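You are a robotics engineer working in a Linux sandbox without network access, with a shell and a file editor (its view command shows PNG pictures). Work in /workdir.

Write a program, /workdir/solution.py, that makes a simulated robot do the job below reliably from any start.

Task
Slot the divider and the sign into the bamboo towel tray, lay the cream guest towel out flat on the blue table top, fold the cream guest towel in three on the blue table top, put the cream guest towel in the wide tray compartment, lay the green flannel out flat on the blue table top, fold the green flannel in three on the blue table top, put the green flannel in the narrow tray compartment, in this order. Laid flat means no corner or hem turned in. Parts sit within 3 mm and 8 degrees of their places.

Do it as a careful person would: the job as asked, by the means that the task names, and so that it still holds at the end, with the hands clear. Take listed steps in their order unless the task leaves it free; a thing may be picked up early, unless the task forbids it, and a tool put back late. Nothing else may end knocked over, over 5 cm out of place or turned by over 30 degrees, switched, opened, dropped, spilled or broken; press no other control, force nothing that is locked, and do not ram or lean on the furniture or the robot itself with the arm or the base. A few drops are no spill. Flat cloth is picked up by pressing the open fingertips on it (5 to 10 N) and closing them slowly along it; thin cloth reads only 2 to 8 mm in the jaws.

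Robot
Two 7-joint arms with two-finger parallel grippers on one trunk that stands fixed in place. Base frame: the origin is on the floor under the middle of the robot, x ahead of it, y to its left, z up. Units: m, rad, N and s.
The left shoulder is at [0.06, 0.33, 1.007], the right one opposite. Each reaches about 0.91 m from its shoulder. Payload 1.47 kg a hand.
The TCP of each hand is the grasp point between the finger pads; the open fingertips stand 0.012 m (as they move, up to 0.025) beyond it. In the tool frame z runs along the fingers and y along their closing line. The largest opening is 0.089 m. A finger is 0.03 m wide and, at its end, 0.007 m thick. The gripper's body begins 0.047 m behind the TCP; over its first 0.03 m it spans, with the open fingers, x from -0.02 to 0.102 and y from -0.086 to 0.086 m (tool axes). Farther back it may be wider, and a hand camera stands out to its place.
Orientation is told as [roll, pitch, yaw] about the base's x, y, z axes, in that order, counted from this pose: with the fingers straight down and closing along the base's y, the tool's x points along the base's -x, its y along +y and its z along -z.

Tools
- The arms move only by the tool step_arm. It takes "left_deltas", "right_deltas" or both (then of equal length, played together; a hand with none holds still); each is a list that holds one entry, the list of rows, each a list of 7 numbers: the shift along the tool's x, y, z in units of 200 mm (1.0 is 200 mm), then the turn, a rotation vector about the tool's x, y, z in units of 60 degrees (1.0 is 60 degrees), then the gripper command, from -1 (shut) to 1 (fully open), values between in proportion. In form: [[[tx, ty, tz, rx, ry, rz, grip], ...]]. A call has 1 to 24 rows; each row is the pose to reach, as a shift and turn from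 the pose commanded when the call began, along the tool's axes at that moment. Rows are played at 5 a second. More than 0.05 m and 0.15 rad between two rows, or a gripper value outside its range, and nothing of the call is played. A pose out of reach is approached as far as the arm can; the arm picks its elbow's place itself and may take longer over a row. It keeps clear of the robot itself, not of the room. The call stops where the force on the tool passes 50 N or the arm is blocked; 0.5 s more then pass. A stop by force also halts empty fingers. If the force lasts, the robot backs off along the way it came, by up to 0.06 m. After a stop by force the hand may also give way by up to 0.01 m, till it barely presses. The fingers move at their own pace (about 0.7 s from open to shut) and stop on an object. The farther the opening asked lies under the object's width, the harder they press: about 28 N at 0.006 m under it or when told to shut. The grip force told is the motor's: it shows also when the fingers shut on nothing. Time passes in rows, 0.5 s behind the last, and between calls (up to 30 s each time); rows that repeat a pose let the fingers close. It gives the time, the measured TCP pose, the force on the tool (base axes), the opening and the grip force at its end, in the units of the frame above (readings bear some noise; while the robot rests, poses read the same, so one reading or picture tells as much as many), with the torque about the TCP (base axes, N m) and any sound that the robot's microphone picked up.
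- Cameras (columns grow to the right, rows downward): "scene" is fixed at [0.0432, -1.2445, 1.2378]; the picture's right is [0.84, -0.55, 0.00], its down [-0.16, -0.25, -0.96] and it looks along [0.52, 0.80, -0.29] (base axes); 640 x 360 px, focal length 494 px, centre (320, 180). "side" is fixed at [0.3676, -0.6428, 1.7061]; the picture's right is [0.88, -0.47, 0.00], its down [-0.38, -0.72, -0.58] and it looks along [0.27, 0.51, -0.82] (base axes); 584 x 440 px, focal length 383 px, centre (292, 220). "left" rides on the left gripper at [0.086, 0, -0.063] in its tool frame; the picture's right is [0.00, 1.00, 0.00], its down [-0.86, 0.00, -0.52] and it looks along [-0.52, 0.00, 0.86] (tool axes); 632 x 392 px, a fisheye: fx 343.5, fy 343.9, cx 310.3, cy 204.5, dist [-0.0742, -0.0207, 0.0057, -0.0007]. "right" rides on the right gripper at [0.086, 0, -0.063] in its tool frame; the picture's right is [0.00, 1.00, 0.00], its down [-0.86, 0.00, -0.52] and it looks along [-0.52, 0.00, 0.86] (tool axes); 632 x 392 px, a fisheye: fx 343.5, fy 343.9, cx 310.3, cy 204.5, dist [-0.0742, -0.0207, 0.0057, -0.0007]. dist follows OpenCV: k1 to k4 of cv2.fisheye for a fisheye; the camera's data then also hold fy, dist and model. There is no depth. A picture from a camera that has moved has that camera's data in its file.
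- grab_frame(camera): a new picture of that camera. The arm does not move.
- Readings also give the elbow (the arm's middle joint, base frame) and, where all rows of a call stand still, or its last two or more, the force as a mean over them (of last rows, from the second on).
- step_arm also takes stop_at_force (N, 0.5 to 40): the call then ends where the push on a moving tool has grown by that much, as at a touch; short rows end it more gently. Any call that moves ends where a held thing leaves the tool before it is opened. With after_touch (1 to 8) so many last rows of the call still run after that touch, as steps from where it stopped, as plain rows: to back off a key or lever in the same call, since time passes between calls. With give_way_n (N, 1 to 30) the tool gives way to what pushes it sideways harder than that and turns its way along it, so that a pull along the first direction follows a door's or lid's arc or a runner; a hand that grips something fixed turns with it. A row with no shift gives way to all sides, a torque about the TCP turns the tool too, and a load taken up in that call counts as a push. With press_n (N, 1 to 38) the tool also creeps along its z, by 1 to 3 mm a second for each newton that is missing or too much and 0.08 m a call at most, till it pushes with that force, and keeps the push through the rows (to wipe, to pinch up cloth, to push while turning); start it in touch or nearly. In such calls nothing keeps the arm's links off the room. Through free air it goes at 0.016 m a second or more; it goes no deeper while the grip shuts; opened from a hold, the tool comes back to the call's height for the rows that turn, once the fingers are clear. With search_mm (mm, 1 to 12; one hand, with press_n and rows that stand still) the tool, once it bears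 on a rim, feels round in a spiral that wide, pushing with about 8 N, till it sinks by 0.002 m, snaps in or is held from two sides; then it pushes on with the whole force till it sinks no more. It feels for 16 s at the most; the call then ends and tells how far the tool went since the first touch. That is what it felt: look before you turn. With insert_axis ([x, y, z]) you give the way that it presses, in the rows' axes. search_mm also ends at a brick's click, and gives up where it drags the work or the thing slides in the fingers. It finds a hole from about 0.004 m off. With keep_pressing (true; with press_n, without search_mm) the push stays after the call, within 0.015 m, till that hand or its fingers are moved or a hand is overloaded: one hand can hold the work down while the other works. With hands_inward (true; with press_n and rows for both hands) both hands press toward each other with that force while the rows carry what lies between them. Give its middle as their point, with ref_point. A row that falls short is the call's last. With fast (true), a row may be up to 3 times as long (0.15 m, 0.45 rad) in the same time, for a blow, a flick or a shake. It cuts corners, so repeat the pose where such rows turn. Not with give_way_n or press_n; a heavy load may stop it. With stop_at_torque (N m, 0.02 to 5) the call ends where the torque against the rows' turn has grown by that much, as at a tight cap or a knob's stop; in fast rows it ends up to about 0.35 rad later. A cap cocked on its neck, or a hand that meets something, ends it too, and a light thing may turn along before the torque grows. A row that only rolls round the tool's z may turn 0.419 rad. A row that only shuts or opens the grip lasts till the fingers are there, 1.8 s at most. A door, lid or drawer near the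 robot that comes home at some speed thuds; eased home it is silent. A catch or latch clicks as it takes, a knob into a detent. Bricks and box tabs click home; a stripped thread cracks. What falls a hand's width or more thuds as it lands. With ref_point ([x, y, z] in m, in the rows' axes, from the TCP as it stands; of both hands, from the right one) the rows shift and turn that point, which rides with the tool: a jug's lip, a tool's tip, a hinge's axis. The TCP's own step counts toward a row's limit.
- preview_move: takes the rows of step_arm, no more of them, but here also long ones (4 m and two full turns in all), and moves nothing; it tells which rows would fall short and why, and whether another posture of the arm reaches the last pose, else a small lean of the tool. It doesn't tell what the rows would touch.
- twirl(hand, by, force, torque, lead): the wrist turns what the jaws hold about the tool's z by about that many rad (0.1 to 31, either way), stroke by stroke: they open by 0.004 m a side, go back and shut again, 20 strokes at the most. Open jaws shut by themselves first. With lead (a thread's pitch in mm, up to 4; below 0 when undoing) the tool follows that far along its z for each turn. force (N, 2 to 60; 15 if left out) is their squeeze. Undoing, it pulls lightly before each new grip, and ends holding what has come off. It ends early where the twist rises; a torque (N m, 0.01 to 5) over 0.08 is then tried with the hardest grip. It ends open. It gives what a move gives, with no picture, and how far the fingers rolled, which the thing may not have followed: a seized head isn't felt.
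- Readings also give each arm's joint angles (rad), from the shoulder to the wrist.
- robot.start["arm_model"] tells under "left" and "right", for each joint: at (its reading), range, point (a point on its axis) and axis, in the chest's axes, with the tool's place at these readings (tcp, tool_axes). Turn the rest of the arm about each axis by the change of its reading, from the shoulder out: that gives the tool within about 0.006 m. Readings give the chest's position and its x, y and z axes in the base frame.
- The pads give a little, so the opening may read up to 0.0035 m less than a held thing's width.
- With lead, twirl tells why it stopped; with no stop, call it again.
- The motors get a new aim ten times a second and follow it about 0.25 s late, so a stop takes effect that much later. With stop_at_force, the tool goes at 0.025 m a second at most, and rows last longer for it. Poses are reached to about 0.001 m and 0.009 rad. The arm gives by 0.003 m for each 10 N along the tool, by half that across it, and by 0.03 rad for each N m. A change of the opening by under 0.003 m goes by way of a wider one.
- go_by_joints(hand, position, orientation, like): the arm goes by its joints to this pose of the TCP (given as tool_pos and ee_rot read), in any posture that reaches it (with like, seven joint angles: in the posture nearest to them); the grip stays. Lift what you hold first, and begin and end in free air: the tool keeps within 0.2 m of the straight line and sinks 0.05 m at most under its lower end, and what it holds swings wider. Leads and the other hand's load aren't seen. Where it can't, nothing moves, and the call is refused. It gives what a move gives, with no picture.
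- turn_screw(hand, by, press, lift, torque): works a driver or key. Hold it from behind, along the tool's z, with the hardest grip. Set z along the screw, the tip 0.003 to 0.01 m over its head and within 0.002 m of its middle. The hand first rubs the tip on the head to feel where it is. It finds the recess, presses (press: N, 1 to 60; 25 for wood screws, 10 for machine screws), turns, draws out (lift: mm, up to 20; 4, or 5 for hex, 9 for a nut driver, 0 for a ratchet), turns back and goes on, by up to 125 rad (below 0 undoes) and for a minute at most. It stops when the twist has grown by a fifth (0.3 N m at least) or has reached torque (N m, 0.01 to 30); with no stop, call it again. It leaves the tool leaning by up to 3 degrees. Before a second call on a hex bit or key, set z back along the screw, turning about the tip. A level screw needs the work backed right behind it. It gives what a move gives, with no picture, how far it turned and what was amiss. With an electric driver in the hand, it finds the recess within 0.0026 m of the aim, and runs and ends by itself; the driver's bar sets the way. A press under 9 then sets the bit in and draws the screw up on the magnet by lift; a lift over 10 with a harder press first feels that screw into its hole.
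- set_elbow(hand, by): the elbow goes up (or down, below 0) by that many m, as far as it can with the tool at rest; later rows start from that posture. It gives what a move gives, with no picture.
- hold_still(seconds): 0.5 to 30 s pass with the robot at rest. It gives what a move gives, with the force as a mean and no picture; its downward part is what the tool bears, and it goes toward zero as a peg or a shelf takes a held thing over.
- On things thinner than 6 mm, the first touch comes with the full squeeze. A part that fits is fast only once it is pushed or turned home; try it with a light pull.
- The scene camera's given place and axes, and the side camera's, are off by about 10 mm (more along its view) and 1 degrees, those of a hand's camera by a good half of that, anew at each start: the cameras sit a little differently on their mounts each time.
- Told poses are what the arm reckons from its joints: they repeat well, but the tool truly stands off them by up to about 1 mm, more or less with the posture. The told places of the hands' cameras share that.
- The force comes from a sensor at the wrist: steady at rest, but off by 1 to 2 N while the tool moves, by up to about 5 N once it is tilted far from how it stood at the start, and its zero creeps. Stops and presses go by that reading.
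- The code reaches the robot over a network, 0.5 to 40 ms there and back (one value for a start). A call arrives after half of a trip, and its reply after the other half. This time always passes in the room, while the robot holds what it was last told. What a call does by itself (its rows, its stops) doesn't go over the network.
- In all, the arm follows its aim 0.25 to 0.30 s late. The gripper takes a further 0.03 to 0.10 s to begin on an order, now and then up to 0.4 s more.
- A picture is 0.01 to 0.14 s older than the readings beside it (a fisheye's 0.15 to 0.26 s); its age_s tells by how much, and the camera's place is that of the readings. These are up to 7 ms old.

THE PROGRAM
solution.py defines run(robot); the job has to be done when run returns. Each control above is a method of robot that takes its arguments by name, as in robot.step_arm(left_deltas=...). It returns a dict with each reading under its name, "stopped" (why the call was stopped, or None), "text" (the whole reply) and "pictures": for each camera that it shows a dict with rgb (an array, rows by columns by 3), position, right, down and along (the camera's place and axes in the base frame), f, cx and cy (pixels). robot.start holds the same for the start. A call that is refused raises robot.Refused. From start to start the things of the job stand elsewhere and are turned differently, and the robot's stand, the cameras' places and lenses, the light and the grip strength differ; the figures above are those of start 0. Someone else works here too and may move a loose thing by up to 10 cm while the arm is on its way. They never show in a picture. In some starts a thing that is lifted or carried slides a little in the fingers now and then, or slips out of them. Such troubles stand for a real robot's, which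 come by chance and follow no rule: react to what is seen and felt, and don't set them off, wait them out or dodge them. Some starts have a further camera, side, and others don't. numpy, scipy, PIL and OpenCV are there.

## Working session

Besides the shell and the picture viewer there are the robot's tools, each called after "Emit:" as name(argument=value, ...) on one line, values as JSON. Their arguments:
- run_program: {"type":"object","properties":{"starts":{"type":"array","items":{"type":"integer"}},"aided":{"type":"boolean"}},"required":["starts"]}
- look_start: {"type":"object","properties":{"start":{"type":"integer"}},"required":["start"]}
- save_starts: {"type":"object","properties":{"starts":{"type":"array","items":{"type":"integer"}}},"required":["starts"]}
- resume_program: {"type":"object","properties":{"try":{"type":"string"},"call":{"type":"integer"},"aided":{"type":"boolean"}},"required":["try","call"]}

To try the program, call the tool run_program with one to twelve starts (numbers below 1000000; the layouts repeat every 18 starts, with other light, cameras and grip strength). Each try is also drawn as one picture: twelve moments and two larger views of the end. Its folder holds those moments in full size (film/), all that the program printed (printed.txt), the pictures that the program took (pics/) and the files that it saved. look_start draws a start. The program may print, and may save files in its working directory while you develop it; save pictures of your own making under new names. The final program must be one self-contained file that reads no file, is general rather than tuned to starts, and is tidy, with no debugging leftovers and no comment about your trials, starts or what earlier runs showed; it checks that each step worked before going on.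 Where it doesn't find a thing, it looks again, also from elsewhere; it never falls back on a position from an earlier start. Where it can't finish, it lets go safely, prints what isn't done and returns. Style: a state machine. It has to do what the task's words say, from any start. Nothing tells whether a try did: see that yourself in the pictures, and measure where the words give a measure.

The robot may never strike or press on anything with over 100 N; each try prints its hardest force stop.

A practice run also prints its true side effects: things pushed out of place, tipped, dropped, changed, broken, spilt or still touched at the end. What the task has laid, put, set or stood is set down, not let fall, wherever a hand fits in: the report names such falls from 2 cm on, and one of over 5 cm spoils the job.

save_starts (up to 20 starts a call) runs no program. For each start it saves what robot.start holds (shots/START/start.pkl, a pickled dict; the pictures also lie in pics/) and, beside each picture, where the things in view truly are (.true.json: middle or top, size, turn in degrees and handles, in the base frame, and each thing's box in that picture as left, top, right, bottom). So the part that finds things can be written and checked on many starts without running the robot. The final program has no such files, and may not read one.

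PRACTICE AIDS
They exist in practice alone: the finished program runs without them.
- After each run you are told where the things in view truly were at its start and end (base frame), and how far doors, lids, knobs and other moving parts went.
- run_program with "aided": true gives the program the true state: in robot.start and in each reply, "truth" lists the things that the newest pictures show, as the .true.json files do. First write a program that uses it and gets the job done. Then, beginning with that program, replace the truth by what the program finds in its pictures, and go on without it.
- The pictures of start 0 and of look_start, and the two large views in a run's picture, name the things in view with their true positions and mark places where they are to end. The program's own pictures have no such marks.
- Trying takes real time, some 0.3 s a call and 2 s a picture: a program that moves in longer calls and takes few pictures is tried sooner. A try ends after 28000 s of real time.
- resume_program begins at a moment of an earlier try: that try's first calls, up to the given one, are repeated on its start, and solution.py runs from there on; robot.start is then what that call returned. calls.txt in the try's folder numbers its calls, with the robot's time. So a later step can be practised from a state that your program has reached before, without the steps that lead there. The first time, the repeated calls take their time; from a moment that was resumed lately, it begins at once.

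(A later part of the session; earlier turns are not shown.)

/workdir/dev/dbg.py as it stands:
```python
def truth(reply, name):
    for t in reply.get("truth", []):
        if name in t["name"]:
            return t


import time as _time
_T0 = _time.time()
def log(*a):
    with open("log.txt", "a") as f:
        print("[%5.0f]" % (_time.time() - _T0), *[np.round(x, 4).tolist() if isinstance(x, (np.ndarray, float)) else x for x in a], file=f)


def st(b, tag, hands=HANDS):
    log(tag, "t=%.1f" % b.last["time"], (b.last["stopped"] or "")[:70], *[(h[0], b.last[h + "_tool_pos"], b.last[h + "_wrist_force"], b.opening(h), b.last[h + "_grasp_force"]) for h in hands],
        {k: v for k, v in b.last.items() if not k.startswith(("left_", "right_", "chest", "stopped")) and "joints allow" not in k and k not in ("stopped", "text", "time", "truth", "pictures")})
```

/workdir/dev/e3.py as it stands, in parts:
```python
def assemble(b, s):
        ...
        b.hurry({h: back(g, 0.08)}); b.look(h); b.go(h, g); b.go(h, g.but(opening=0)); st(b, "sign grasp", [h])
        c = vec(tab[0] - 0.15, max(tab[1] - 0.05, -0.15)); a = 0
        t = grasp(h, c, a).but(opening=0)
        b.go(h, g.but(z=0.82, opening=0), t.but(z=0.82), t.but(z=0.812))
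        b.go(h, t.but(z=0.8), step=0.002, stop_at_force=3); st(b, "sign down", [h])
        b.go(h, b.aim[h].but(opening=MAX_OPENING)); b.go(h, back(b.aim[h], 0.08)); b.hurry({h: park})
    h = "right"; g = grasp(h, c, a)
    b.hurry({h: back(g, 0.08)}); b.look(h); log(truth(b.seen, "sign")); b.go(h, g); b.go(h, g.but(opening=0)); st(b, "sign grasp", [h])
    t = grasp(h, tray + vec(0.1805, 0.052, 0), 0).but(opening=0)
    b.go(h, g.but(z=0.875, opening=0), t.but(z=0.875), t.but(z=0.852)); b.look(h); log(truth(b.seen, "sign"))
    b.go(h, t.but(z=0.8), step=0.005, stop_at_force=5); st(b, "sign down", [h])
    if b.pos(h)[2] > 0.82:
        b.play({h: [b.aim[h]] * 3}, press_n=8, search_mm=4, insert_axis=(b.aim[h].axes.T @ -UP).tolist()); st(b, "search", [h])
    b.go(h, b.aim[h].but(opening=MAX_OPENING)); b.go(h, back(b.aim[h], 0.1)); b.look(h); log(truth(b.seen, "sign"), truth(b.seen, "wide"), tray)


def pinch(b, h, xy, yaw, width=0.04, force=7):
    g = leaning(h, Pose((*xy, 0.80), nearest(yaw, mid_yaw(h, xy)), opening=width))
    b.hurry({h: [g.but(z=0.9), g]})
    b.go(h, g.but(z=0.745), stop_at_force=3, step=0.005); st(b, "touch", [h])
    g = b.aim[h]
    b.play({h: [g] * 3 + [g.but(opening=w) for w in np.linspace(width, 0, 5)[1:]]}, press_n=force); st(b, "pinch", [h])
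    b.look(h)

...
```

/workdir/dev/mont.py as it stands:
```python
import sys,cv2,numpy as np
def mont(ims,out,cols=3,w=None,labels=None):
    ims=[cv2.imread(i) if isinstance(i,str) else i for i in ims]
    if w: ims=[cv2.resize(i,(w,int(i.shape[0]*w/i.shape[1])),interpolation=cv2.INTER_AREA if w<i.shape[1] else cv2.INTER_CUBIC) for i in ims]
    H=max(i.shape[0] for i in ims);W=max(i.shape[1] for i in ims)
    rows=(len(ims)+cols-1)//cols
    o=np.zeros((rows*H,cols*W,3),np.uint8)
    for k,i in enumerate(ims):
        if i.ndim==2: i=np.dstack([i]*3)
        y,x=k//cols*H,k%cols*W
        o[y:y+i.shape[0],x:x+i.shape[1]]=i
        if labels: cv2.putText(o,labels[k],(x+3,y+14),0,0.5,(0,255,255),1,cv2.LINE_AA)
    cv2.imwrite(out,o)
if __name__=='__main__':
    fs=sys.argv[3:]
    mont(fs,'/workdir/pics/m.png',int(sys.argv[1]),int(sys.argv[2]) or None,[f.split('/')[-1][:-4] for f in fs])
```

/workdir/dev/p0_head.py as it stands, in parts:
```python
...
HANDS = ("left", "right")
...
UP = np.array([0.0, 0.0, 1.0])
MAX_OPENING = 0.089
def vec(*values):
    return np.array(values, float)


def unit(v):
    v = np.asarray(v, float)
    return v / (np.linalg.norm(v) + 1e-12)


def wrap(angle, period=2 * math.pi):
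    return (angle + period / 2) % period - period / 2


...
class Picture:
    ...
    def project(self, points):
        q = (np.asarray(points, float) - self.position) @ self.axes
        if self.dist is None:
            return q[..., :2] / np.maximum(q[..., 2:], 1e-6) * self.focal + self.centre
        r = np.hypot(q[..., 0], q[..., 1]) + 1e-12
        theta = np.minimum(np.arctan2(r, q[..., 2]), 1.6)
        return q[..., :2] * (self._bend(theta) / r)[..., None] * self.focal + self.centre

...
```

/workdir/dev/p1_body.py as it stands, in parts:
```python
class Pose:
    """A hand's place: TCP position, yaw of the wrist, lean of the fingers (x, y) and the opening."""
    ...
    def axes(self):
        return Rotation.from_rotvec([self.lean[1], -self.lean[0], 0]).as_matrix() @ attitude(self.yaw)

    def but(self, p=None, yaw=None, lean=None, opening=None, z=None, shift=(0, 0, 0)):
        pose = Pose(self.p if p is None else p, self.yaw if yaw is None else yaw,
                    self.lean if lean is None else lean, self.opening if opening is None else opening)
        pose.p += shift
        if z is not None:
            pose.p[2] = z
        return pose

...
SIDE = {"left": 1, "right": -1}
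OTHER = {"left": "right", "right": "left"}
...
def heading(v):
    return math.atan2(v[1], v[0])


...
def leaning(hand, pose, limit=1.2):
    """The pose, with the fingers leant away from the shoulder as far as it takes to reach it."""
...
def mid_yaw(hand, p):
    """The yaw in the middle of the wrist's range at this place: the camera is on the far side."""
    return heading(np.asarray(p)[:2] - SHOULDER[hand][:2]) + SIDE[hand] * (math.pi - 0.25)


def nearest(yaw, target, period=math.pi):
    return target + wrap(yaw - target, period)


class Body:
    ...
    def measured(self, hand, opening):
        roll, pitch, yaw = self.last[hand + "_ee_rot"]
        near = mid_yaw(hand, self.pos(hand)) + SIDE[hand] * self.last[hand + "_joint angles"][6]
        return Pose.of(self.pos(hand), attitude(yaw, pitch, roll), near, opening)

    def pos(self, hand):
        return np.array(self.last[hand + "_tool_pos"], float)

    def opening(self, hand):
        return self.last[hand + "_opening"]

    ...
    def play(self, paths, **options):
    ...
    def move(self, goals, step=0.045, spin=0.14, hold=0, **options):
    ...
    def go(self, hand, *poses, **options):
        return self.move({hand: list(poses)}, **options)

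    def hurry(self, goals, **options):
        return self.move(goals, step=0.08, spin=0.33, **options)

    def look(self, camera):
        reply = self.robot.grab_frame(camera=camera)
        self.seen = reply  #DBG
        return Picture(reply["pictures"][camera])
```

```bash
cd /workdir; cat > dev/p2_vis.py <<'EOF'
TABLE_Z = 0.74
TABLE_HALF = vec(0.35, 0.74)


def tones(rgb):
    """Per pixel: warmth (red over blue), greenness and brightness, as logarithms."""
    l = np.log(rgb.astype(np.float32) + 4)
    return np.stack([l[..., 0] - l[..., 2], l[..., 1] - (l[..., 0] + l[..., 2]) / 2, l.mean(-1)], -1)


class Plan:
    """A picture redrawn from above on a level plane; rows run along x and columns along y."""

    def __init__(self, picture, low, high, z, cell):
        self.low, self.cell, self.picture = np.asarray(low, float), cell, picture
        xs, ys = (np.arange(low[i], high[i], cell) for i in (0, 1))
        self.xy = np.dstack(np.meshgrid(xs, ys, indexing="ij"))
        uv = picture.project(np.dstack([self.xy, np.full(self.xy.shape[:2], z)])).astype(np.float32)
        self.rgb = cv2.remap(picture.rgb, uv[..., 0], uv[..., 1], cv2.INTER_CUBIC)
        self.seen = self.rgb.max(-1) > 45
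        t = tones(cv2.GaussianBlur(self.rgb, (0, 0), 1.0))
        self.tone = t - np.median(t[self.seen][::7], 0)

    def mask(self, name):
        w, g, l = np.moveaxis(self.tone, -1, 0)
        m = (g > 0.12) & (w < 0.45) if name == "green" else (w + 0.3 * np.maximum(l, 0) > 0.22) & (w < 0.6) & (g < 0.1) & (l > -0.7)
        m = (m & self.seen).astype(np.uint8)
        m = cv2.morphologyEx(m, cv2.MORPH_OPEN, np.ones((3, 3), np.uint8))
        cs, _ = cv2.findContours(m, cv2.RETR_EXTERNAL, cv2.CHAIN_APPROX_NONE)
        c = max(cs, key=cv2.contourArea)[:, 0, ::-1]
        return self.low + c * self.cell


def resample(outline, gap):
    closed = np.vstack([outline, outline[:1]])
    s = np.r_[0, np.cumsum(np.linalg.norm(np.diff(closed, axis=0), axis=1))]
    t = np.linspace(0, s[-1], max(8, int(s[-1] / gap)), endpoint=False)
    return np.stack([np.interp(t, s, closed[:, i]) for i in (0, 1)], -1)


def tips(outline):
    c = resample(ndimage.gaussian_filter1d(outline, 1.5, axis=0, mode="wrap"), 0.001)
    a, b = np.roll(c, 20, 0) - c, np.roll(c, -20, 0) - c
    sign = np.sign(cv2.contourArea(c.astype(np.float32), True))
    angle = np.arctan2(sign * (b[:, 0] * a[:, 1] - b[:, 1] * a[:, 0]), (a * b).sum(1)) % (2 * math.pi)
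    found = np.flatnonzero((angle == ndimage.minimum_filter1d(angle, 31, mode="wrap")) & (angle < 2.4))
    return [(c[i], unit(unit(c[i - 30] - c[i]) + unit(c[(i + 30) % len(c)] - c[i])), angle[i]) for i in found]


EOF
python3 - <<'EOF'
s=open('/workdir/dev/e3.py').read()
a=s[:s.index('def pinch(')].replace('vec(0.1805, 0.052, 0)','vec(0.181, 0.055, 0)').replace('0.0262','0.026')
a=a.replace('''    b.go(h, t.but(z=0.8), step=0.005, stop_at_force=5); st(b, "sign down", [h])
    if b.pos(h)[2] > 0.82:
        b.play({h: [b.aim[h]] * 3}, press_n=8, search_mm=4, insert_axis=(b.aim[h].axes.T @ -UP).tolist()); st(b, "search", [h])
''','''    if b.opening(h) > 0.07:
        b.go(h, t.but(z=0.8), step=0.005, stop_at_force=10); st(b, "sign down", [h])
''')
import re
a=re.sub(r'; log\(truth.*?\)\)(, tray\))?(?=\n|;)','',a)
open('/workdir/dev/asm_truth.py','w').write(a)
EOF
sed -i 's/; log(truth(b.seen, "sign"), truth(b.seen, "wide"), tray)//' dev/asm_truth.py; grep -c "log(" dev/asm_truth.py
cat > dev/e4.py <<'EOF'
import json
OBS = []
def joints(b): log("   q", b.last["left_joint angles"], b.last["right_joint angles"])

def home(b):
    for h in sorted(HANDS, key=lambda h: -SIDE[h] * b.pos(h)[1]):
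        b.last = b.robot.go_by_joints(hand=h, position=[0.45, SIDE[h] * 0.33, 1.02], orientation=[0, 0, SIDE[h] * 3.0], like=[0, 0.1, 0, 2.0, 0, 1.0, 0])
        b.aim[h] = b.measured(h, MAX_OPENING); st(b, "home", [h]); joints(b)

def rest(h, W):
    return Pose((0.42, SIDE[h] * 0.5 + W[1] * 0.7, 1.02), SIDE[h] * math.pi)

def observe(b, tab, name, at, h="left"):
    plans = []
    for dy in (-0.12, 0.12, 0):
        v = Pose((at[0], at[1] + dy, 1.08), SIDE[h] * math.pi, (0.5, 0))
        goals = {h: v}
        if dy < 0: goals[OTHER[h]] = rest(OTHER[h], at)
        b.hurry(goals, hold=1)
        plans.append(Plan(b.look(h), tab[:2] + (-0.345, -0.2), tab[:2] + (0.13, 0.735), 0.744, 0.001))
    t = truth(b.seen, name)
    OBS.append(dict(name=name, tab=tab.tolist(), truth=t, cams=[p.picture.position.tolist() for p in plans])); json.dump(OBS, open("obs.json", "w"))
    o = plans[-1].mask(name)
    im = plans[-1].rgb[..., ::-1].copy()
    px = lambda p: tuple(int(v) for v in ((np.array(p[:2]) - plans[-1].low) / 0.001)[::-1])
    T = tips(o)
    for p, d, a in T: cv2.line(im, px(p), px(p - 0.02 * d), (0, 255, 255), 2)
    im = im
    for i, k in enumerate(t["own_corners"]): cv2.circle(im, px(k), 6, [(0, 0, 255), (0, 255, 0), (255, 0, 0), (255, 0, 255)][i], 2)
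    cv2.imwrite("o%02d.png" % len(OBS), im[::-1, ::-1])
    log("OBS", len(OBS), t["lies_open"], t["own_corners"], t["top_z"]); joints(b)
    return o, T, t

def pinch(b, gs, force=7):
    b.hurry({h: [g.but(z=0.88), g.but(z=0.80)] for h, g in gs.items()})
    for h, g in gs.items():
        b.go(h, g.but(z=0.745), stop_at_force=3, step=0.005)
    b.play({h: [b.aim[h]] * 2 + [b.aim[h].but(opening=w) for w in np.linspace(g.opening, 0, 4)[1:]] for h, g in gs.items()}, press_n=force); st(b, "pinch", gs)
    for h in gs: b.look(h)

def tip_pose(h, tip, w=0.04, d=0.027):
    xy = tip[0] + d * tip[1]
    return leaning(h, Pose((*xy, 0.77), nearest(heading(tip[1]) + math.pi / 2, mid_yaw(h, xy)), opening=w))

def drag(b, h, tip, tab, W, L):
    pinch(b, {h: tip_pose(h, tip)})
    yaw = b.aim[h].yaw
    P = lambda x, y, z: leaning(h, Pose((x, y, z), yaw, opening=0))
    p = b.pos(h); y1 = max(tab[1] - 0.13, W[1] - L / 2); x = tab[0] - 0.11
    b.go(h, P(p[0], p[1], 0.95))
    yaw = nearest(yaw + wrap(math.pi / 2 - heading(tip[1])), mid_yaw(h, W), 2 * math.pi)
    b.go(h, P(x, y1 + L, 0.75 + L), P(x, y1 + L - 0.15, 0.67 + L), P(x, y1, 0.78)); st(b, "dragged", [h])
    b.go(h, b.aim[h].but(opening=0.04)); b.go(h, b.aim[h].but(z=0.85))

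def spread(b, pair, tab, W, span, depth):
    pair = dict(zip(HANDS, sorted(pair, key=lambda t: -t[0][1])))
    gs = {h: tip_pose(h, t) for h, t in pair.items()}
    pinch(b, gs)
    line = heading(gs["left"].p - gs["right"].p); gap = np.linalg.norm(gs["left"].p - gs["right"].p)
    yaw = {h: b.aim[h].yaw + (math.pi / 2 - line) + wrap(line + (math.pi if h == "left" else 0) - heading(pair[h][1])) for h in HANDS}
    log("yaws", yaw, "gap", gap)
    P = lambda x, z, s, o=0: {h: leaning(h, Pose((x, W[1] + SIDE[h] * s / 2, z), yaw[h], opening=o)) for h in HANDS}
    b.move({h: leaning(h, b.aim[h].but(z=0.88)) for h in HANDS})
    x0 = tab[0] + 0.06; z0 = 0.77 + depth
    b.move(P(x0, z0, span - 0.12)); st(b, "up"); b.look("scene")
    b.move(P(x0, z0, span), step=0.004, stop_at_force=3); st(b, "taut")
    s = b.pos("left")[1] - b.pos("right")[1] - 0.004; log("span", s, span)
    b.look("left"); b.look("right"); b.look("scene")
    x1 = tab[0] - 0.29
    ways = [P(x0 - 0.1, z0 - 0.06, s), P(x1 + 0.03, 0.79, s), P(x1, 0.772, s)]
    b.move({h: [w[h] for w in ways] for h in HANDS}, step=0.03); st(b, "laid"); b.look("left"); b.look("right")
    b.move(P(x1, 0.772, s, 0.04)); b.move(P(x1, 0.86, s, 0.04))

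def run(robot):
    b = Body(robot)
    s = robot.start
    home(b)
    assemble(b, s)
    st(b, "ASSEMBLED"); joints(b)
    tab = np.array(truth(s, "table")["top"])
    W = vec(tab[0] - 0.13, max(tab[1] + 0.06, min(0, tab[1] + 0.22)))
    h = "left"
    c = np.array(truth(s, "green")["centre"])
    b.hurry({"right": rest("right", W)})
    pinch(b, {h: Pose((c[0], c[1], 0.8), math.pi)})
    g = b.aim[h]; t = g.but(p=(tab[0] - 0.19, tab[1] + 0.62, g.p[2]))
    b.go(h, g.but(shift=(0, 0, 0.04)), t.but(shift=(0, 0, 0.04)), t.but(shift=(0, 0, 0.01))); b.go(h, b.aim[h].but(opening=0.07)); b.go(h, b.aim[h].but(z=0.9))
    name = "cream"; A, B = 0.45, 0.30; L = math.hypot(A, B)
    o, T, t = observe(b, tab, name, vec(tab[0] - 0.1, tab[1] + 0.45))
    m = o.mean(0)
    drag(b, h, max(T, key=lambda t: np.linalg.norm(t[0] - m)), tab, W, L)
    for it in range(3):
        o, T, t = observe(b, tab, name, W)
        K = {}
        for i, k in enumerate(t["own_corners"]):
            q = min(T, key=lambda q: np.linalg.norm(q[0] - k[:2]))
            if np.linalg.norm(q[0] - k[:2]) < 0.02: K[i] = q
        pairs = [(i, (i + 1) % 4) for i in range(4) if i in K and (i + 1) % 4 in K and np.linalg.norm(K[i][0] - K[(i + 1) % 4][0]) > 0.22]
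        log("exposed", list(K), pairs)
        if pairs:
            i, j = max(pairs, key=lambda p: (p[0] % 2, K[p[0]][0][0] + K[p[1]][0][0]))
            spread(b, (K[i], K[j]), tab, W, A if i % 2 else B, B if i % 2 else A)
        else:
            drag(b, h, max(K.values() or T, key=lambda q: q[0][1]), tab, W, L)
    observe(b, tab, name, W)
EOF
cat dev/p0_head.py dev/p1_body.py dev/p2_vis.py dev/dbg.py dev/asm_truth.py dev/e4.py > solution.py; python3 -c "import solution"
```

```text
0
```

Emit:
run_program(starts=[0,7,11,12], aided=true)

```text
start 0: the program ran to its end; ended at 184 s after 96 calls; force stops 0; side effects: none; picture: runs/005_start0/film.png
truly, at the start (base frame, m): dark divider middle [0.717, -0.055, 0.762], turned 65.0 degrees; towel sign middle [0.7, 0.081, 0.78], turned -89.0 degrees; cream guest towel middle [0.789, 0.413, 0.764], its own corners [[0.762, 0.489, 0.743], [0.729, 0.391, 0.743], [0.803, 0.268, 0.743], [0.764, 0.491, 0.793]], 22% lying open; blue table top top [0.77, -0.05, 0.74], turned -90.0 degrees; wide tray compartment top [0.665, -0.358, 0.746], turned -90.0 degrees; green flannel middle [0.569, 0.388, 0.763], its own corners [[0.605, 0.372, 0.743], [0.556, 0.286, 0.749], [0.491, 0.319, 0.748], [0.657, 0.437, 0.755]], 30% lying open; narrow tray compartment top [0.665, -0.519, 0.746], turned -90.0 degrees
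truly, at the end (base frame, m): dark divider middle [0.665, -0.451, 0.784], turned 90.0 degrees; towel sign middle [0.909, -0.379, 0.748], turned -71.0 degrees; cream guest towel middle [0.669, 0.054, 0.75], its own corners [[0.629, -0.195, 0.743], [0.716, 0.014, 0.743], [0.674, 0.277, 0.743], [0.561, 0.212, 0.746]], 55% lying open; blue table top top [0.77, -0.05, 0.74], turned -90.0 degrees; wide tray compartment top [0.666, -0.358, 0.746], turned -90.0 degrees; green flannel middle [0.573, 0.565, 0.763], its own corners [[0.608, 0.577, 0.765], [0.549, 0.467, 0.759], [0.502, 0.501, 0.749], [0.659, 0.579, 0.763]], 27% lying open; narrow tray compartment top [0.666, -0.519, 0.746], turned -90.0 degrees; bamboo towel tray middle [0.68, -0.425, 0.76], turned -90.0 degrees; towel tray leaflet middle [1.002, -0.066, 0.873], turned -92.0 degrees

start 7: the program crashed; ended at 71 s after 43 calls; force stops 0; side effects: guest towel is still touched; picture: runs/005_start7/film.png
truly, at the start (base frame, m): dark divider middle [0.531, -0.156, 0.762], turned 56.0 degrees; towel sign middle [0.55, 0.047, 0.78], turned -78.0 degrees; cream guest towel middle [0.591, 0.301, 0.764], its own corners [[0.583, 0.375, 0.743], [0.522, 0.29, 0.743], [0.571, 0.156, 0.743], [0.57, 0.379, 0.794]], 23% lying open; blue table top top [0.57, -0.15, 0.74], turned -90.0 degrees; wide tray compartment top [0.465, -0.458, 0.746], turned -90.0 degrees; green flannel middle [0.364, 0.265, 0.761], its own corners [[0.408, 0.265, 0.744], [0.39, 0.174, 0.743], [0.323, 0.17, 0.747], [0.426, 0.34, 0.751]], 29% lying open; narrow tray compartment top [0.465, -0.619, 0.746], turned -90.0 degrees
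truly, at the end (base frame, m): dark divider middle [0.466, -0.55, 0.768], turned 90.0 degrees; towel sign middle [0.646, -0.47, 0.786], turned -90.0 degrees; cream guest towel middle [0.48, -0.037, 0.766], its own corners [[0.523, 0.11, 0.743], [0.44, 0.104, 0.762], [0.496, -0.216, 0.819], [0.46, -0.096, 0.758]], 31% lying open; blue table top top [0.57, -0.15, 0.74], turned -90.0 degrees; wide tray compartment top [0.465, -0.457, 0.746], turned -90.0 degrees; green flannel middle [0.372, 0.462, 0.762], its own corners [[0.409, 0.466, 0.788], [0.437, 0.375, 0.743], [0.343, 0.397, 0.744], [0.444, 0.487, 0.753]], 27% lying open; narrow tray compartment top [0.465, -0.618, 0.746], turned -90.0 degrees; towel tray leaflet middle [0.81, -0.131, 0.873], turned -89.0 degrees; bamboo towel tray middle [0.479, -0.525, 0.76], turned -90.0 degrees
Traceback (most recent call last):
  File "solution.py", line 419, in run
    drag(b, h, max(T, key=lambda t: np.linalg.norm(t[0] - m)), tab, W, L)
    ~~~~^^^^^^^^^^^^^^^^^^^^^^^^^^^^^^^^^^^^^^^^^^^^^^^^^^^^^^^^^^^^^^^^^
  File "solution.py", line 380, in drag
    b.go(h, P(x, y1 + L, 0.75 + L), P(x, y1 + L - 0.15, 0.67 + L), P(x, y1, 0.78)); st(b, "dragged", [h])
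    ~~~~^^^^^^^^^^^^^^^^^^^^^^^^^^^^^^^^^^^^^^^^^^^^^^^^^^^^^^^^^^^^^^^^^^^^^^^^^^
  File "solution.py", line 211, in go
    return self.move({hand: list(poses)}, **options)
           ~~~~~~~~~^^^^^^^^^^^^^^^^^^^^^^^^^^^^^^^^
  File "solution.py", line 208, in move
    return self.play(paths, **options)
           ~~~~~~~~~^^^^^^^^^^^^^^^^^^
  File "solution.py", line 180, in play
    self.last = self.robot.step_arm(**args, **options)
                ~~~~~~~~~~~~~~~~~~~^^^^^^^^^^^^^^^^^^^
Refused: row 1 steps farther than a row can; nothing moved

start 11: the program ran to its end; ended at 185 s after 105 calls; force stops 0; side effects: none; picture: runs/005_start11/film.png
truly, at the start (base frame, m): dark divider middle [0.552, -0.02, 0.762], turned 20.0 degrees; towel sign middle [0.574, 0.202, 0.78], turned -59.0 degrees; cream guest towel middle [0.615, 0.402, 0.763], its own corners [[0.618, 0.483, 0.743], [0.547, 0.405, 0.743], [0.56, 0.265, 0.743], [0.617, 0.485, 0.78]], 23% lying open; blue table top top [0.62, 0.0, 0.74], turned -90.0 degrees; wide tray compartment top [0.515, -0.308, 0.746], turned -90.0 degrees; green flannel middle [0.407, 0.434, 0.763], its own corners [[0.451, 0.443, 0.746], [0.446, 0.347, 0.746], [0.384, 0.33, 0.746], [0.453, 0.518, 0.752]], 30% lying open; narrow tray compartment top [0.515, -0.469, 0.746], turned -90.0 degrees; bamboo towel tray middle [0.529, -0.375, 0.76], turned -90.0 degrees
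truly, at the end (base frame, m): dark divider middle [0.516, -0.4, 0.768], turned -90.0 degrees; towel sign middle [0.696, -0.32, 0.786], turned -89.0 degrees; cream guest towel middle [0.538, 0.072, 0.752], its own corners [[0.55, 0.135, 0.743], [0.487, 0.143, 0.743], [0.585, -0.147, 0.743], [0.464, 0.014, 0.743]], 38% lying open; blue table top top [0.62, 0.0, 0.74], turned -90.0 degrees; wide tray compartment top [0.516, -0.307, 0.746], turned -90.0 degrees; green flannel middle [0.426, 0.603, 0.759], its own corners [[0.471, 0.638, 0.766], [0.484, 0.506, 0.743], [0.427, 0.542, 0.745], [0.48, 0.681, 0.761]], 31% lying open; narrow tray compartment top [0.516, -0.468, 0.746], turned -90.0 degrees; bamboo towel tray middle [0.53, -0.375, 0.76], turned -90.0 degrees; towel tray leaflet middle [0.829, 0.05, 0.873], turned -98.0 degrees

start 12: the program ran to its end; ended at 184 s after 123 calls; force stops 0; side effects: none; picture: runs/005_start12/film.png
truly, at the start (base frame, m): dark divider middle [0.613, -0.244, 0.762], turned -145.0 degrees; towel sign middle [0.69, 0.005, 0.78], turned -105.0 degrees; cream guest towel middle [0.665, 0.202, 0.763], its own corners [[0.668, 0.283, 0.743], [0.597, 0.205, 0.743], [0.61, 0.065, 0.743], [0.667, 0.285, 0.78]], 23% lying open; blue table top top [0.67, -0.2, 0.74], turned -90.0 degrees; wide tray compartment top [0.565, -0.508, 0.746], turned -90.0 degrees; green flannel middle [0.487, 0.152, 0.763], its own corners [[0.524, 0.133, 0.745], [0.467, 0.056, 0.748], [0.415, 0.081, 0.747], [0.577, 0.188, 0.757]], 28% lying open; narrow tray compartment top [0.565, -0.669, 0.746], turned -90.0 degrees
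truly, at the end (base frame, m): dark divider middle [0.566, -0.6, 0.768], turned -90.0 degrees; towel sign middle [0.747, -0.519, 0.786], turned -90.0 degrees; cream guest towel middle [0.474, -0.018, 0.746], its own corners [[0.361, 0.185, 0.747], [0.634, 0.168, 0.744], [0.532, -0.232, 0.743], [0.331, -0.203, 0.752]], 86% lying open; blue table top top [0.67, -0.2, 0.74], turned -90.0 degrees; wide tray compartment top [0.566, -0.507, 0.746], turned -90.0 degrees; green flannel middle [0.478, 0.419, 0.761], its own corners [[0.515, 0.421, 0.76], [0.454, 0.317, 0.752], [0.4, 0.351, 0.749], [0.56, 0.437, 0.745]], 29% lying open; narrow tray compartment top [0.566, -0.668, 0.746], turned -90.0 degrees; bamboo towel tray middle [0.58, -0.575, 0.76], turned -90.0 degrees
```

```bash
cd /workdir; for R in $(ls -d runs/* | tail -4); do echo $R; sed -n '/ASSEMBLED/,$p' $R/log.txt | grep -v "  q \|dragged\|laid\| up " | sed 's/stopped in row//; s/the force on the tool changed by as mu.../F/; s/out of reach, approached as far as the arm can//' | cut -c1-250; done; python3 dev/mont.py 5 380 $(for R in $(ls -d runs/* | tail -4); do ls $R/o*.png; done)
```

```text
runs/005_start0
[   90] ASSEMBLED t=51.2  ('l', [0.5204, 0.4999, 1.0502], [-0.3, 0.0, -0.1], 0.0889, 0.0) ('r', [0.8019, -0.3728, 0.9322], [0.9, 1.3, -1.5], 0.0889, 0.0) {}
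[  118] pinch t=59.8  ('l', [0.5723, 0.3874, 0.7829], [-0.4, -1.7, 9.2], 0.0231, 27.0) {}
[  149] OBS 1 0.22 [[0.762, 0.489, 0.743], [0.729, 0.391, 0.743], [0.803, 0.268, 0.743], [0.764, 0.491, 0.793]] 0.803
[  173] pinch t=81.0  ('l', [0.8205, 0.2911, 0.7718], [-0.2, 1.2, 7.1], 0.0039, 6.1) {}
[  211] OBS 2 0.43 [[0.641, 0.204, 0.745], [0.716, 0.122, 0.743], [0.706, -0.205, 0.743], [0.587, -0.031, 0.743]] 0.771
[  211] exposed [0, 2] []
[  238] pinch t=109.0  ('l', [0.6551, 0.1775, 0.7729], [0.1, -1.0, 7.1], 0.0073, 11.8) {}
[  286] OBS 3 0.37 [[0.62, -0.204, 0.744], [0.7, -0.036, 0.743], [0.65, 0.185, 0.743], [0.678, 0.117, 0.771]] 0.78
[  286] exposed [0, 2] []
[  310] pinch t=140.9  ('l', [0.6563, 0.1521, 0.7712], [-0.1, -1.1, 7.1], 0.0005, 0.1) {}
[  337] OBS 4 0.43 [[0.629, -0.224, 0.743], [0.703, -0.045, 0.743], [0.667, 0.197, 0.743], [0.662, 0.11, 0.755]] 0.777
[  337] exposed [0, 2] []
[  363] pinch t=172.1  ('l', [0.6681, 0.167, 0.7683], [-0.6, 0.1, 6.5], 0.0036, 4.4) {}
[  380] OBS 5 0.55 [[0.629, -0.195, 0.743], [0.716, 0.014, 0.743], [0.674, 0.277, 0.743], [0.561, 0.212, 0.746]] 0.78
runs/005_start11
[   61] ASSEMBLED t=37.5  ('l', [0.371, 0.4997, 1.0502], [0.3, -0.1, -0.2], 0.0887, 0.1) ('r', [0.6522, -0.3197, 0.9011], [0.0, 0.2, -0.2], 0.0887, 0.1) {}
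[   89] pinch t=46.8  ('l', [0.4101, 0.4358, 0.7757], [0.8, 0.5, 8.7], 0.0235, 26.5) {}
[  131] OBS 1 0.23 [[0.618, 0.483, 0.743], [0.547, 0.405, 0.743], [0.56, 0.265, 0.743], [0.617, 0.485, 0.78]] 0.802
[  158] pinch t=70.8  ('l', [0.5825, 0.277, 0.7704], [-1.0, 0.8, 7.0], 0.0061, 9.0) {}
[  200] OBS 2 0.37 [[0.554, 0.252, 0.746], [0.57, 0.146, 0.742], [0.518, -0.178, 0.752], [0.507, 0.015, 0.742]] 0.782
[  200] exposed [0, 2] []
[  230] pinch t=100.3  ('l', [0.5561, 0.2193, 0.7732], [-0.4, -1.7, 7.1], 0.0067, 9.6) {}
[  284] OBS 3 0.3 [[0.422, -0.147, 0.743], [0.527, 0.063, 0.755], [0.468, 0.058, 0.743], [0.543, 0.142, 0.743]] 0.785
[  284] exposed [0, 3] [(3, 0)]
[  323] pinch t=135.9  ('l', [0.5213, 0.1255, 0.7752], [-0.6, 0.2, 7.2], 0.0041, 10.2) ('r', [0.4456, -0.1437, 0.7681], [0.1, 1.5, 7.1], 0.0052, 6.5) {}
[  325] yaws {'left': 3.1415427035970414, 'right': -0.0033095563357579127} gap 0.2801
[  346] taut t=143.3  9 (left hand): the held thing left the tool; the comman ('l', [0.681, 0.2527, 1.068], [0.9, 0.1, 0.0], 0.0003, 0.1) ('r', [0.681, -0.131, 1.0641], [0.2, 0.2, 0.0], 0.0049, 4.3) {}
[  346] span 0.3797 0.45
[  375] OBS 4 0.42 [[0.326, -0.135, 0.764], [0.487, -0.076, 0.743], [0.684, -0.004, 0.744], [0.666, 0.008, 0.782]] 0.788
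[  375] exposed [2] []
[  387] pinch t=164.2  ('l', [0.6693, -0.0296, 0.7719], [-0.2, 0.1, 6.9], 0.0043, 27.1) {}
[  432] OBS 5 0.38 [[0.55, 0.135, 0.743], [0.487, 0.143, 0.743], [0.585, -0.147, 0.743], [0.464, 0.014, 0.743]] 0.781
runs/005_start12
[   59] ASSEMBLED t=34.3  ('l', [0.4206, 0.5006, 1.0519], [-0.1, -0.1, 0.1], 0.0888, 0.0) ('r', [0.7018, -0.5193, 0.9043], [-0.1, 0.2, 0.1], 0.0888, 0.0) {}
[   86] pinch t=42.8  ('l', [0.4888, 0.1499, 0.7838], [0.4, -1.7, 9.1], 0.0257, 23.4) {}
[  124] OBS 1 0.23 [[0.668, 0.283, 0.743], [0.597, 0.205, 0.743], [0.61, 0.065, 0.743], [0.667, 0.285, 0.78]] 0.802
[  138] pinch t=62.4  ('l', [0.6441, 0.0924, 0.7764], [0.5, 0.3, 7.2], 0.0041, 24.9) {}
[  172] OBS 2 0.41 [[0.521, 0.085, 0.743], [0.601, 0.066, 0.743], [0.615, -0.298, 0.743], [0.463, -0.101, 0.745]] 0.78
[  172] exposed [2, 3] [(2, 3)]
[  196] pinch t=89.6  ('l', [0.5023, -0.105, 0.775], [2.0, -0.3, 7.2], 0.0084, 14.2) ('r', [0.608, -0.2664, 0.7681], [-1.2, 1.2, 7.0], 0.0036, 24.7) {}
[  199] yaws {'left': -0.0044234829395326525, 'right': -3.136871189476771} gap 0.1963
[  230] taut t=97.6  7 (right hand): F'l', [0.7298, 0.1051, 1.2128], [0.0, -1.8, -0.6], 0.0072, 11.2) ('r', [0.7303, -0.109, 1.2144], [0.1, 1.3, 0.1], 0.0036, 24.9) {}
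[  230] span 0.2101 0.3
[  271] OBS 3 0.35 [[0.538, 0.161, 0.743], [0.587, 0.127, 0.745], [0.367, -0.127, 0.743], [0.365, 0.132, 0.743]] 0.796
[  271] exposed [1, 2, 3] [(1, 2), (2, 3)]
[  310] pinch t=128.7  ('l', [0.5667, 0.1411, 0.7749], [-0.3, 0.2, 6.2], 0.0072, 11.1) ('r', [0.3799, -0.0933, 0.7706], [-0.6, -0.1, 7.2], 0.0077, 13.9) {}
[  313] yaws {'left': 3.147092476910007, 'right': -3.141364963730043} gap 0.2969
[  335] taut t=136.1  3 (right hand): F'l', [0.7292, 0.1564, 1.065], [-0.2, -2.9, 0.5], 0.0048, 16.1) ('r', [0.7284, -0.1577, 1.0685], [-0.4, 2.7, -0.3], 0.0043, 24.5) {}
[  335] span 0.3101 0.45
[  369] OBS 4 0.75 [[0.632, 0.168, 0.746], [0.359, 0.179, 0.761], [0.384, -0.129, 0.75], [0.52, -0.233, 0.743]] 0.77
[  369] exposed [0, 1, 3] [(0, 1), (3, 0)]
[  395] pinch t=164.5  ('l', [0.6189, 0.1567, 0.7692], [-1.3, -3.3, 6.4], 0.0053, 3.4) ('r', [0.5211, -0.1993, 0.7679], [0.0, 3.4, 6.9], 0.0048, 25.0) {}
[  398] yaws {'left': 3.1589562697145803, 'right': -3.157748460432151} gap 0.368
[  415] taut t=170.6  7 (right hand): F'l', [0.7284, 0.1868, 1.0642], [-0.2, -2.1, 0.4], 0.0024, 24.8) ('r', [0.7296, -0.1823, 1.065], [-0.5, 2.6, -0.3], 0.0043, 25.1) {}
[  415] span 0.3651 0.45
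[  451] OBS 5 0.86 [[0.361, 0.185, 0.747], [0.634, 0.168, 0.744], [0.532, -0.232, 0.743], [0.331, -0.203, 0.752]] 0.772
runs/005_start7
[   56] ASSEMBLED t=33.0  ('l', [0.3201, 0.5006, 1.0497], [0.0, 0.2, 0.1], 0.0888, 0.0) ('r', [0.5997, -0.4684, 0.9347], [-0.4, 0.1, -0.7], 0.0888, 0.1) {}
[   82] pinch t=41.3  ('l', [0.3661, 0.2634, 0.7795], [-0.1, -1.1, 7.2], 0.0238, 26.3) {}
[  119] OBS 1 0.23 [[0.583, 0.375, 0.743], [0.522, 0.29, 0.743], [0.571, 0.156, 0.743], [0.57, 0.379, 0.794]] 0.8
[  146] pinch t=63.9  ('l', [0.5888, 0.1883, 0.7756], [0.1, 0.9, 6.8], 0.0053, 5.9) {}
[  169] SHORT t=71.5  ('l', [0.4567, -0.1809, 0.8753], [-0.1, 0.3, -0.1], 0.0023, 27.6) ('r', [0.4186, -0.2905, 1.0211], [0.1, 0.1, -0.1], 0.0888, 0.1) {'left hand ': 'row 24 (row 24: the arm would meet the other arm; short by 0.046 m and 0.0 rad)'}
```

View /workdir/pics/m.png

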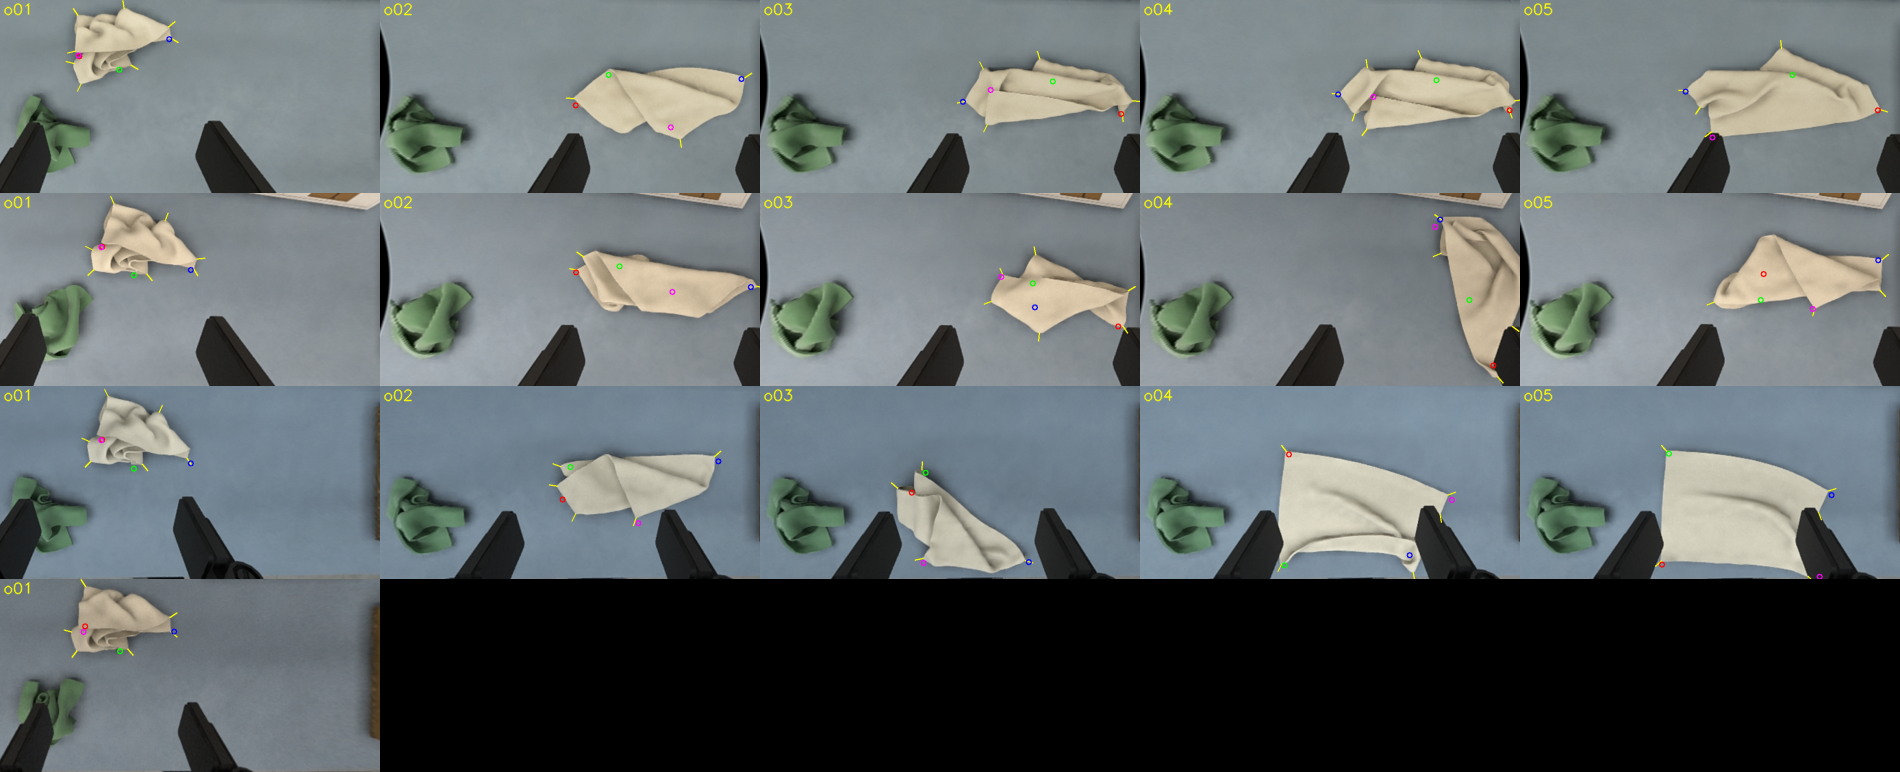

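```bash
cd /workdir; python3 dev/mont.py 4 470 $(ls runs/005_start12/pics/*.png | tail -22 | sed -n '1,8p;12,19p'); grep "  q " runs/005_start12/log.txt | cut -c1-150; grep -B12 ASSEMBLED runs/005_start0/log.txt | grep "div\|sign" | cut -c1-200
```

```text
[    6]    q [1.061, -0.379, -0.38, 2.053, -0.138, 1.443, -2.419] [0.01, -0.297, -0.007, 2.19, -0.005, 1.248, -0.138]
[   11]    q [0.009, -0.295, -0.01, 2.192, 0.002, 1.246, -0.138] [0.01, -0.297, -0.009, 2.192, -0.005, 1.246, -0.14]
[   59]    q [0.0, -0.298, -0.382, 2.079, -0.112, 1.34, -1.484] [-0.723, 0.517, 0.464, 1.758, -0.133, 0.492, -0.251]
[  124]    q [0.01, -0.222, 0.162, 2.145, -0.086, 0.735, 0.223] [-0.733, -0.501, 0.611, 2.262, 0.288, 1.319, -0.262]
[  172]    q [0.585, 0.061, 0.119, 1.805, -0.398, 0.927, 0.883] [-0.864, -0.283, 0.374, 2.152, 0.105, 1.26, -0.539]
[  271]    q [0.183, 0.07, 0.541, 1.794, -0.45, 0.955, 0.92] [-0.319, -0.276, -0.105, 2.162, -0.04, 1.253, -0.403]
[  369]    q [0.206, 0.087, 0.522, 1.78, -0.466, 0.96, 0.937] [-0.347, -0.291, -0.079, 2.173, -0.037, 1.258, -0.394]
[  451]    q [0.15, 0.084, 0.579, 1.782, -0.459, 0.96, 0.929] [-0.15, -0.288, -0.257, 2.176, -0.08, 1.241, -0.365]
[   17] div grasp t=12.6  ('r', [0.7161, -0.0552, 0.7833], [0.0, 0.0, 0.2], 0.014, 28.1) {}
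[   29] div down t=18.3 stopped in row 7 (right hand): the force on the tool changed by as muc ('r', [0.6656, -0.4508, 0.8053], [0.0, 0.5, 0.0], 0.014, 28.1) {}
[   75] sign grasp t=43.2  ('r', [0.7019, 0.0786, 0.8027], [0.7, 1.5, -1.6], 0.0801, 27.7) {}
[   85] sign down t=48.3 stopped in row 5 (right hand): the force on the tool changed by as muc ('r', [0.8448, -0.3734, 0.8429], [0.5, 0.9, -0.6], 0.0801, 27.7) {}
```

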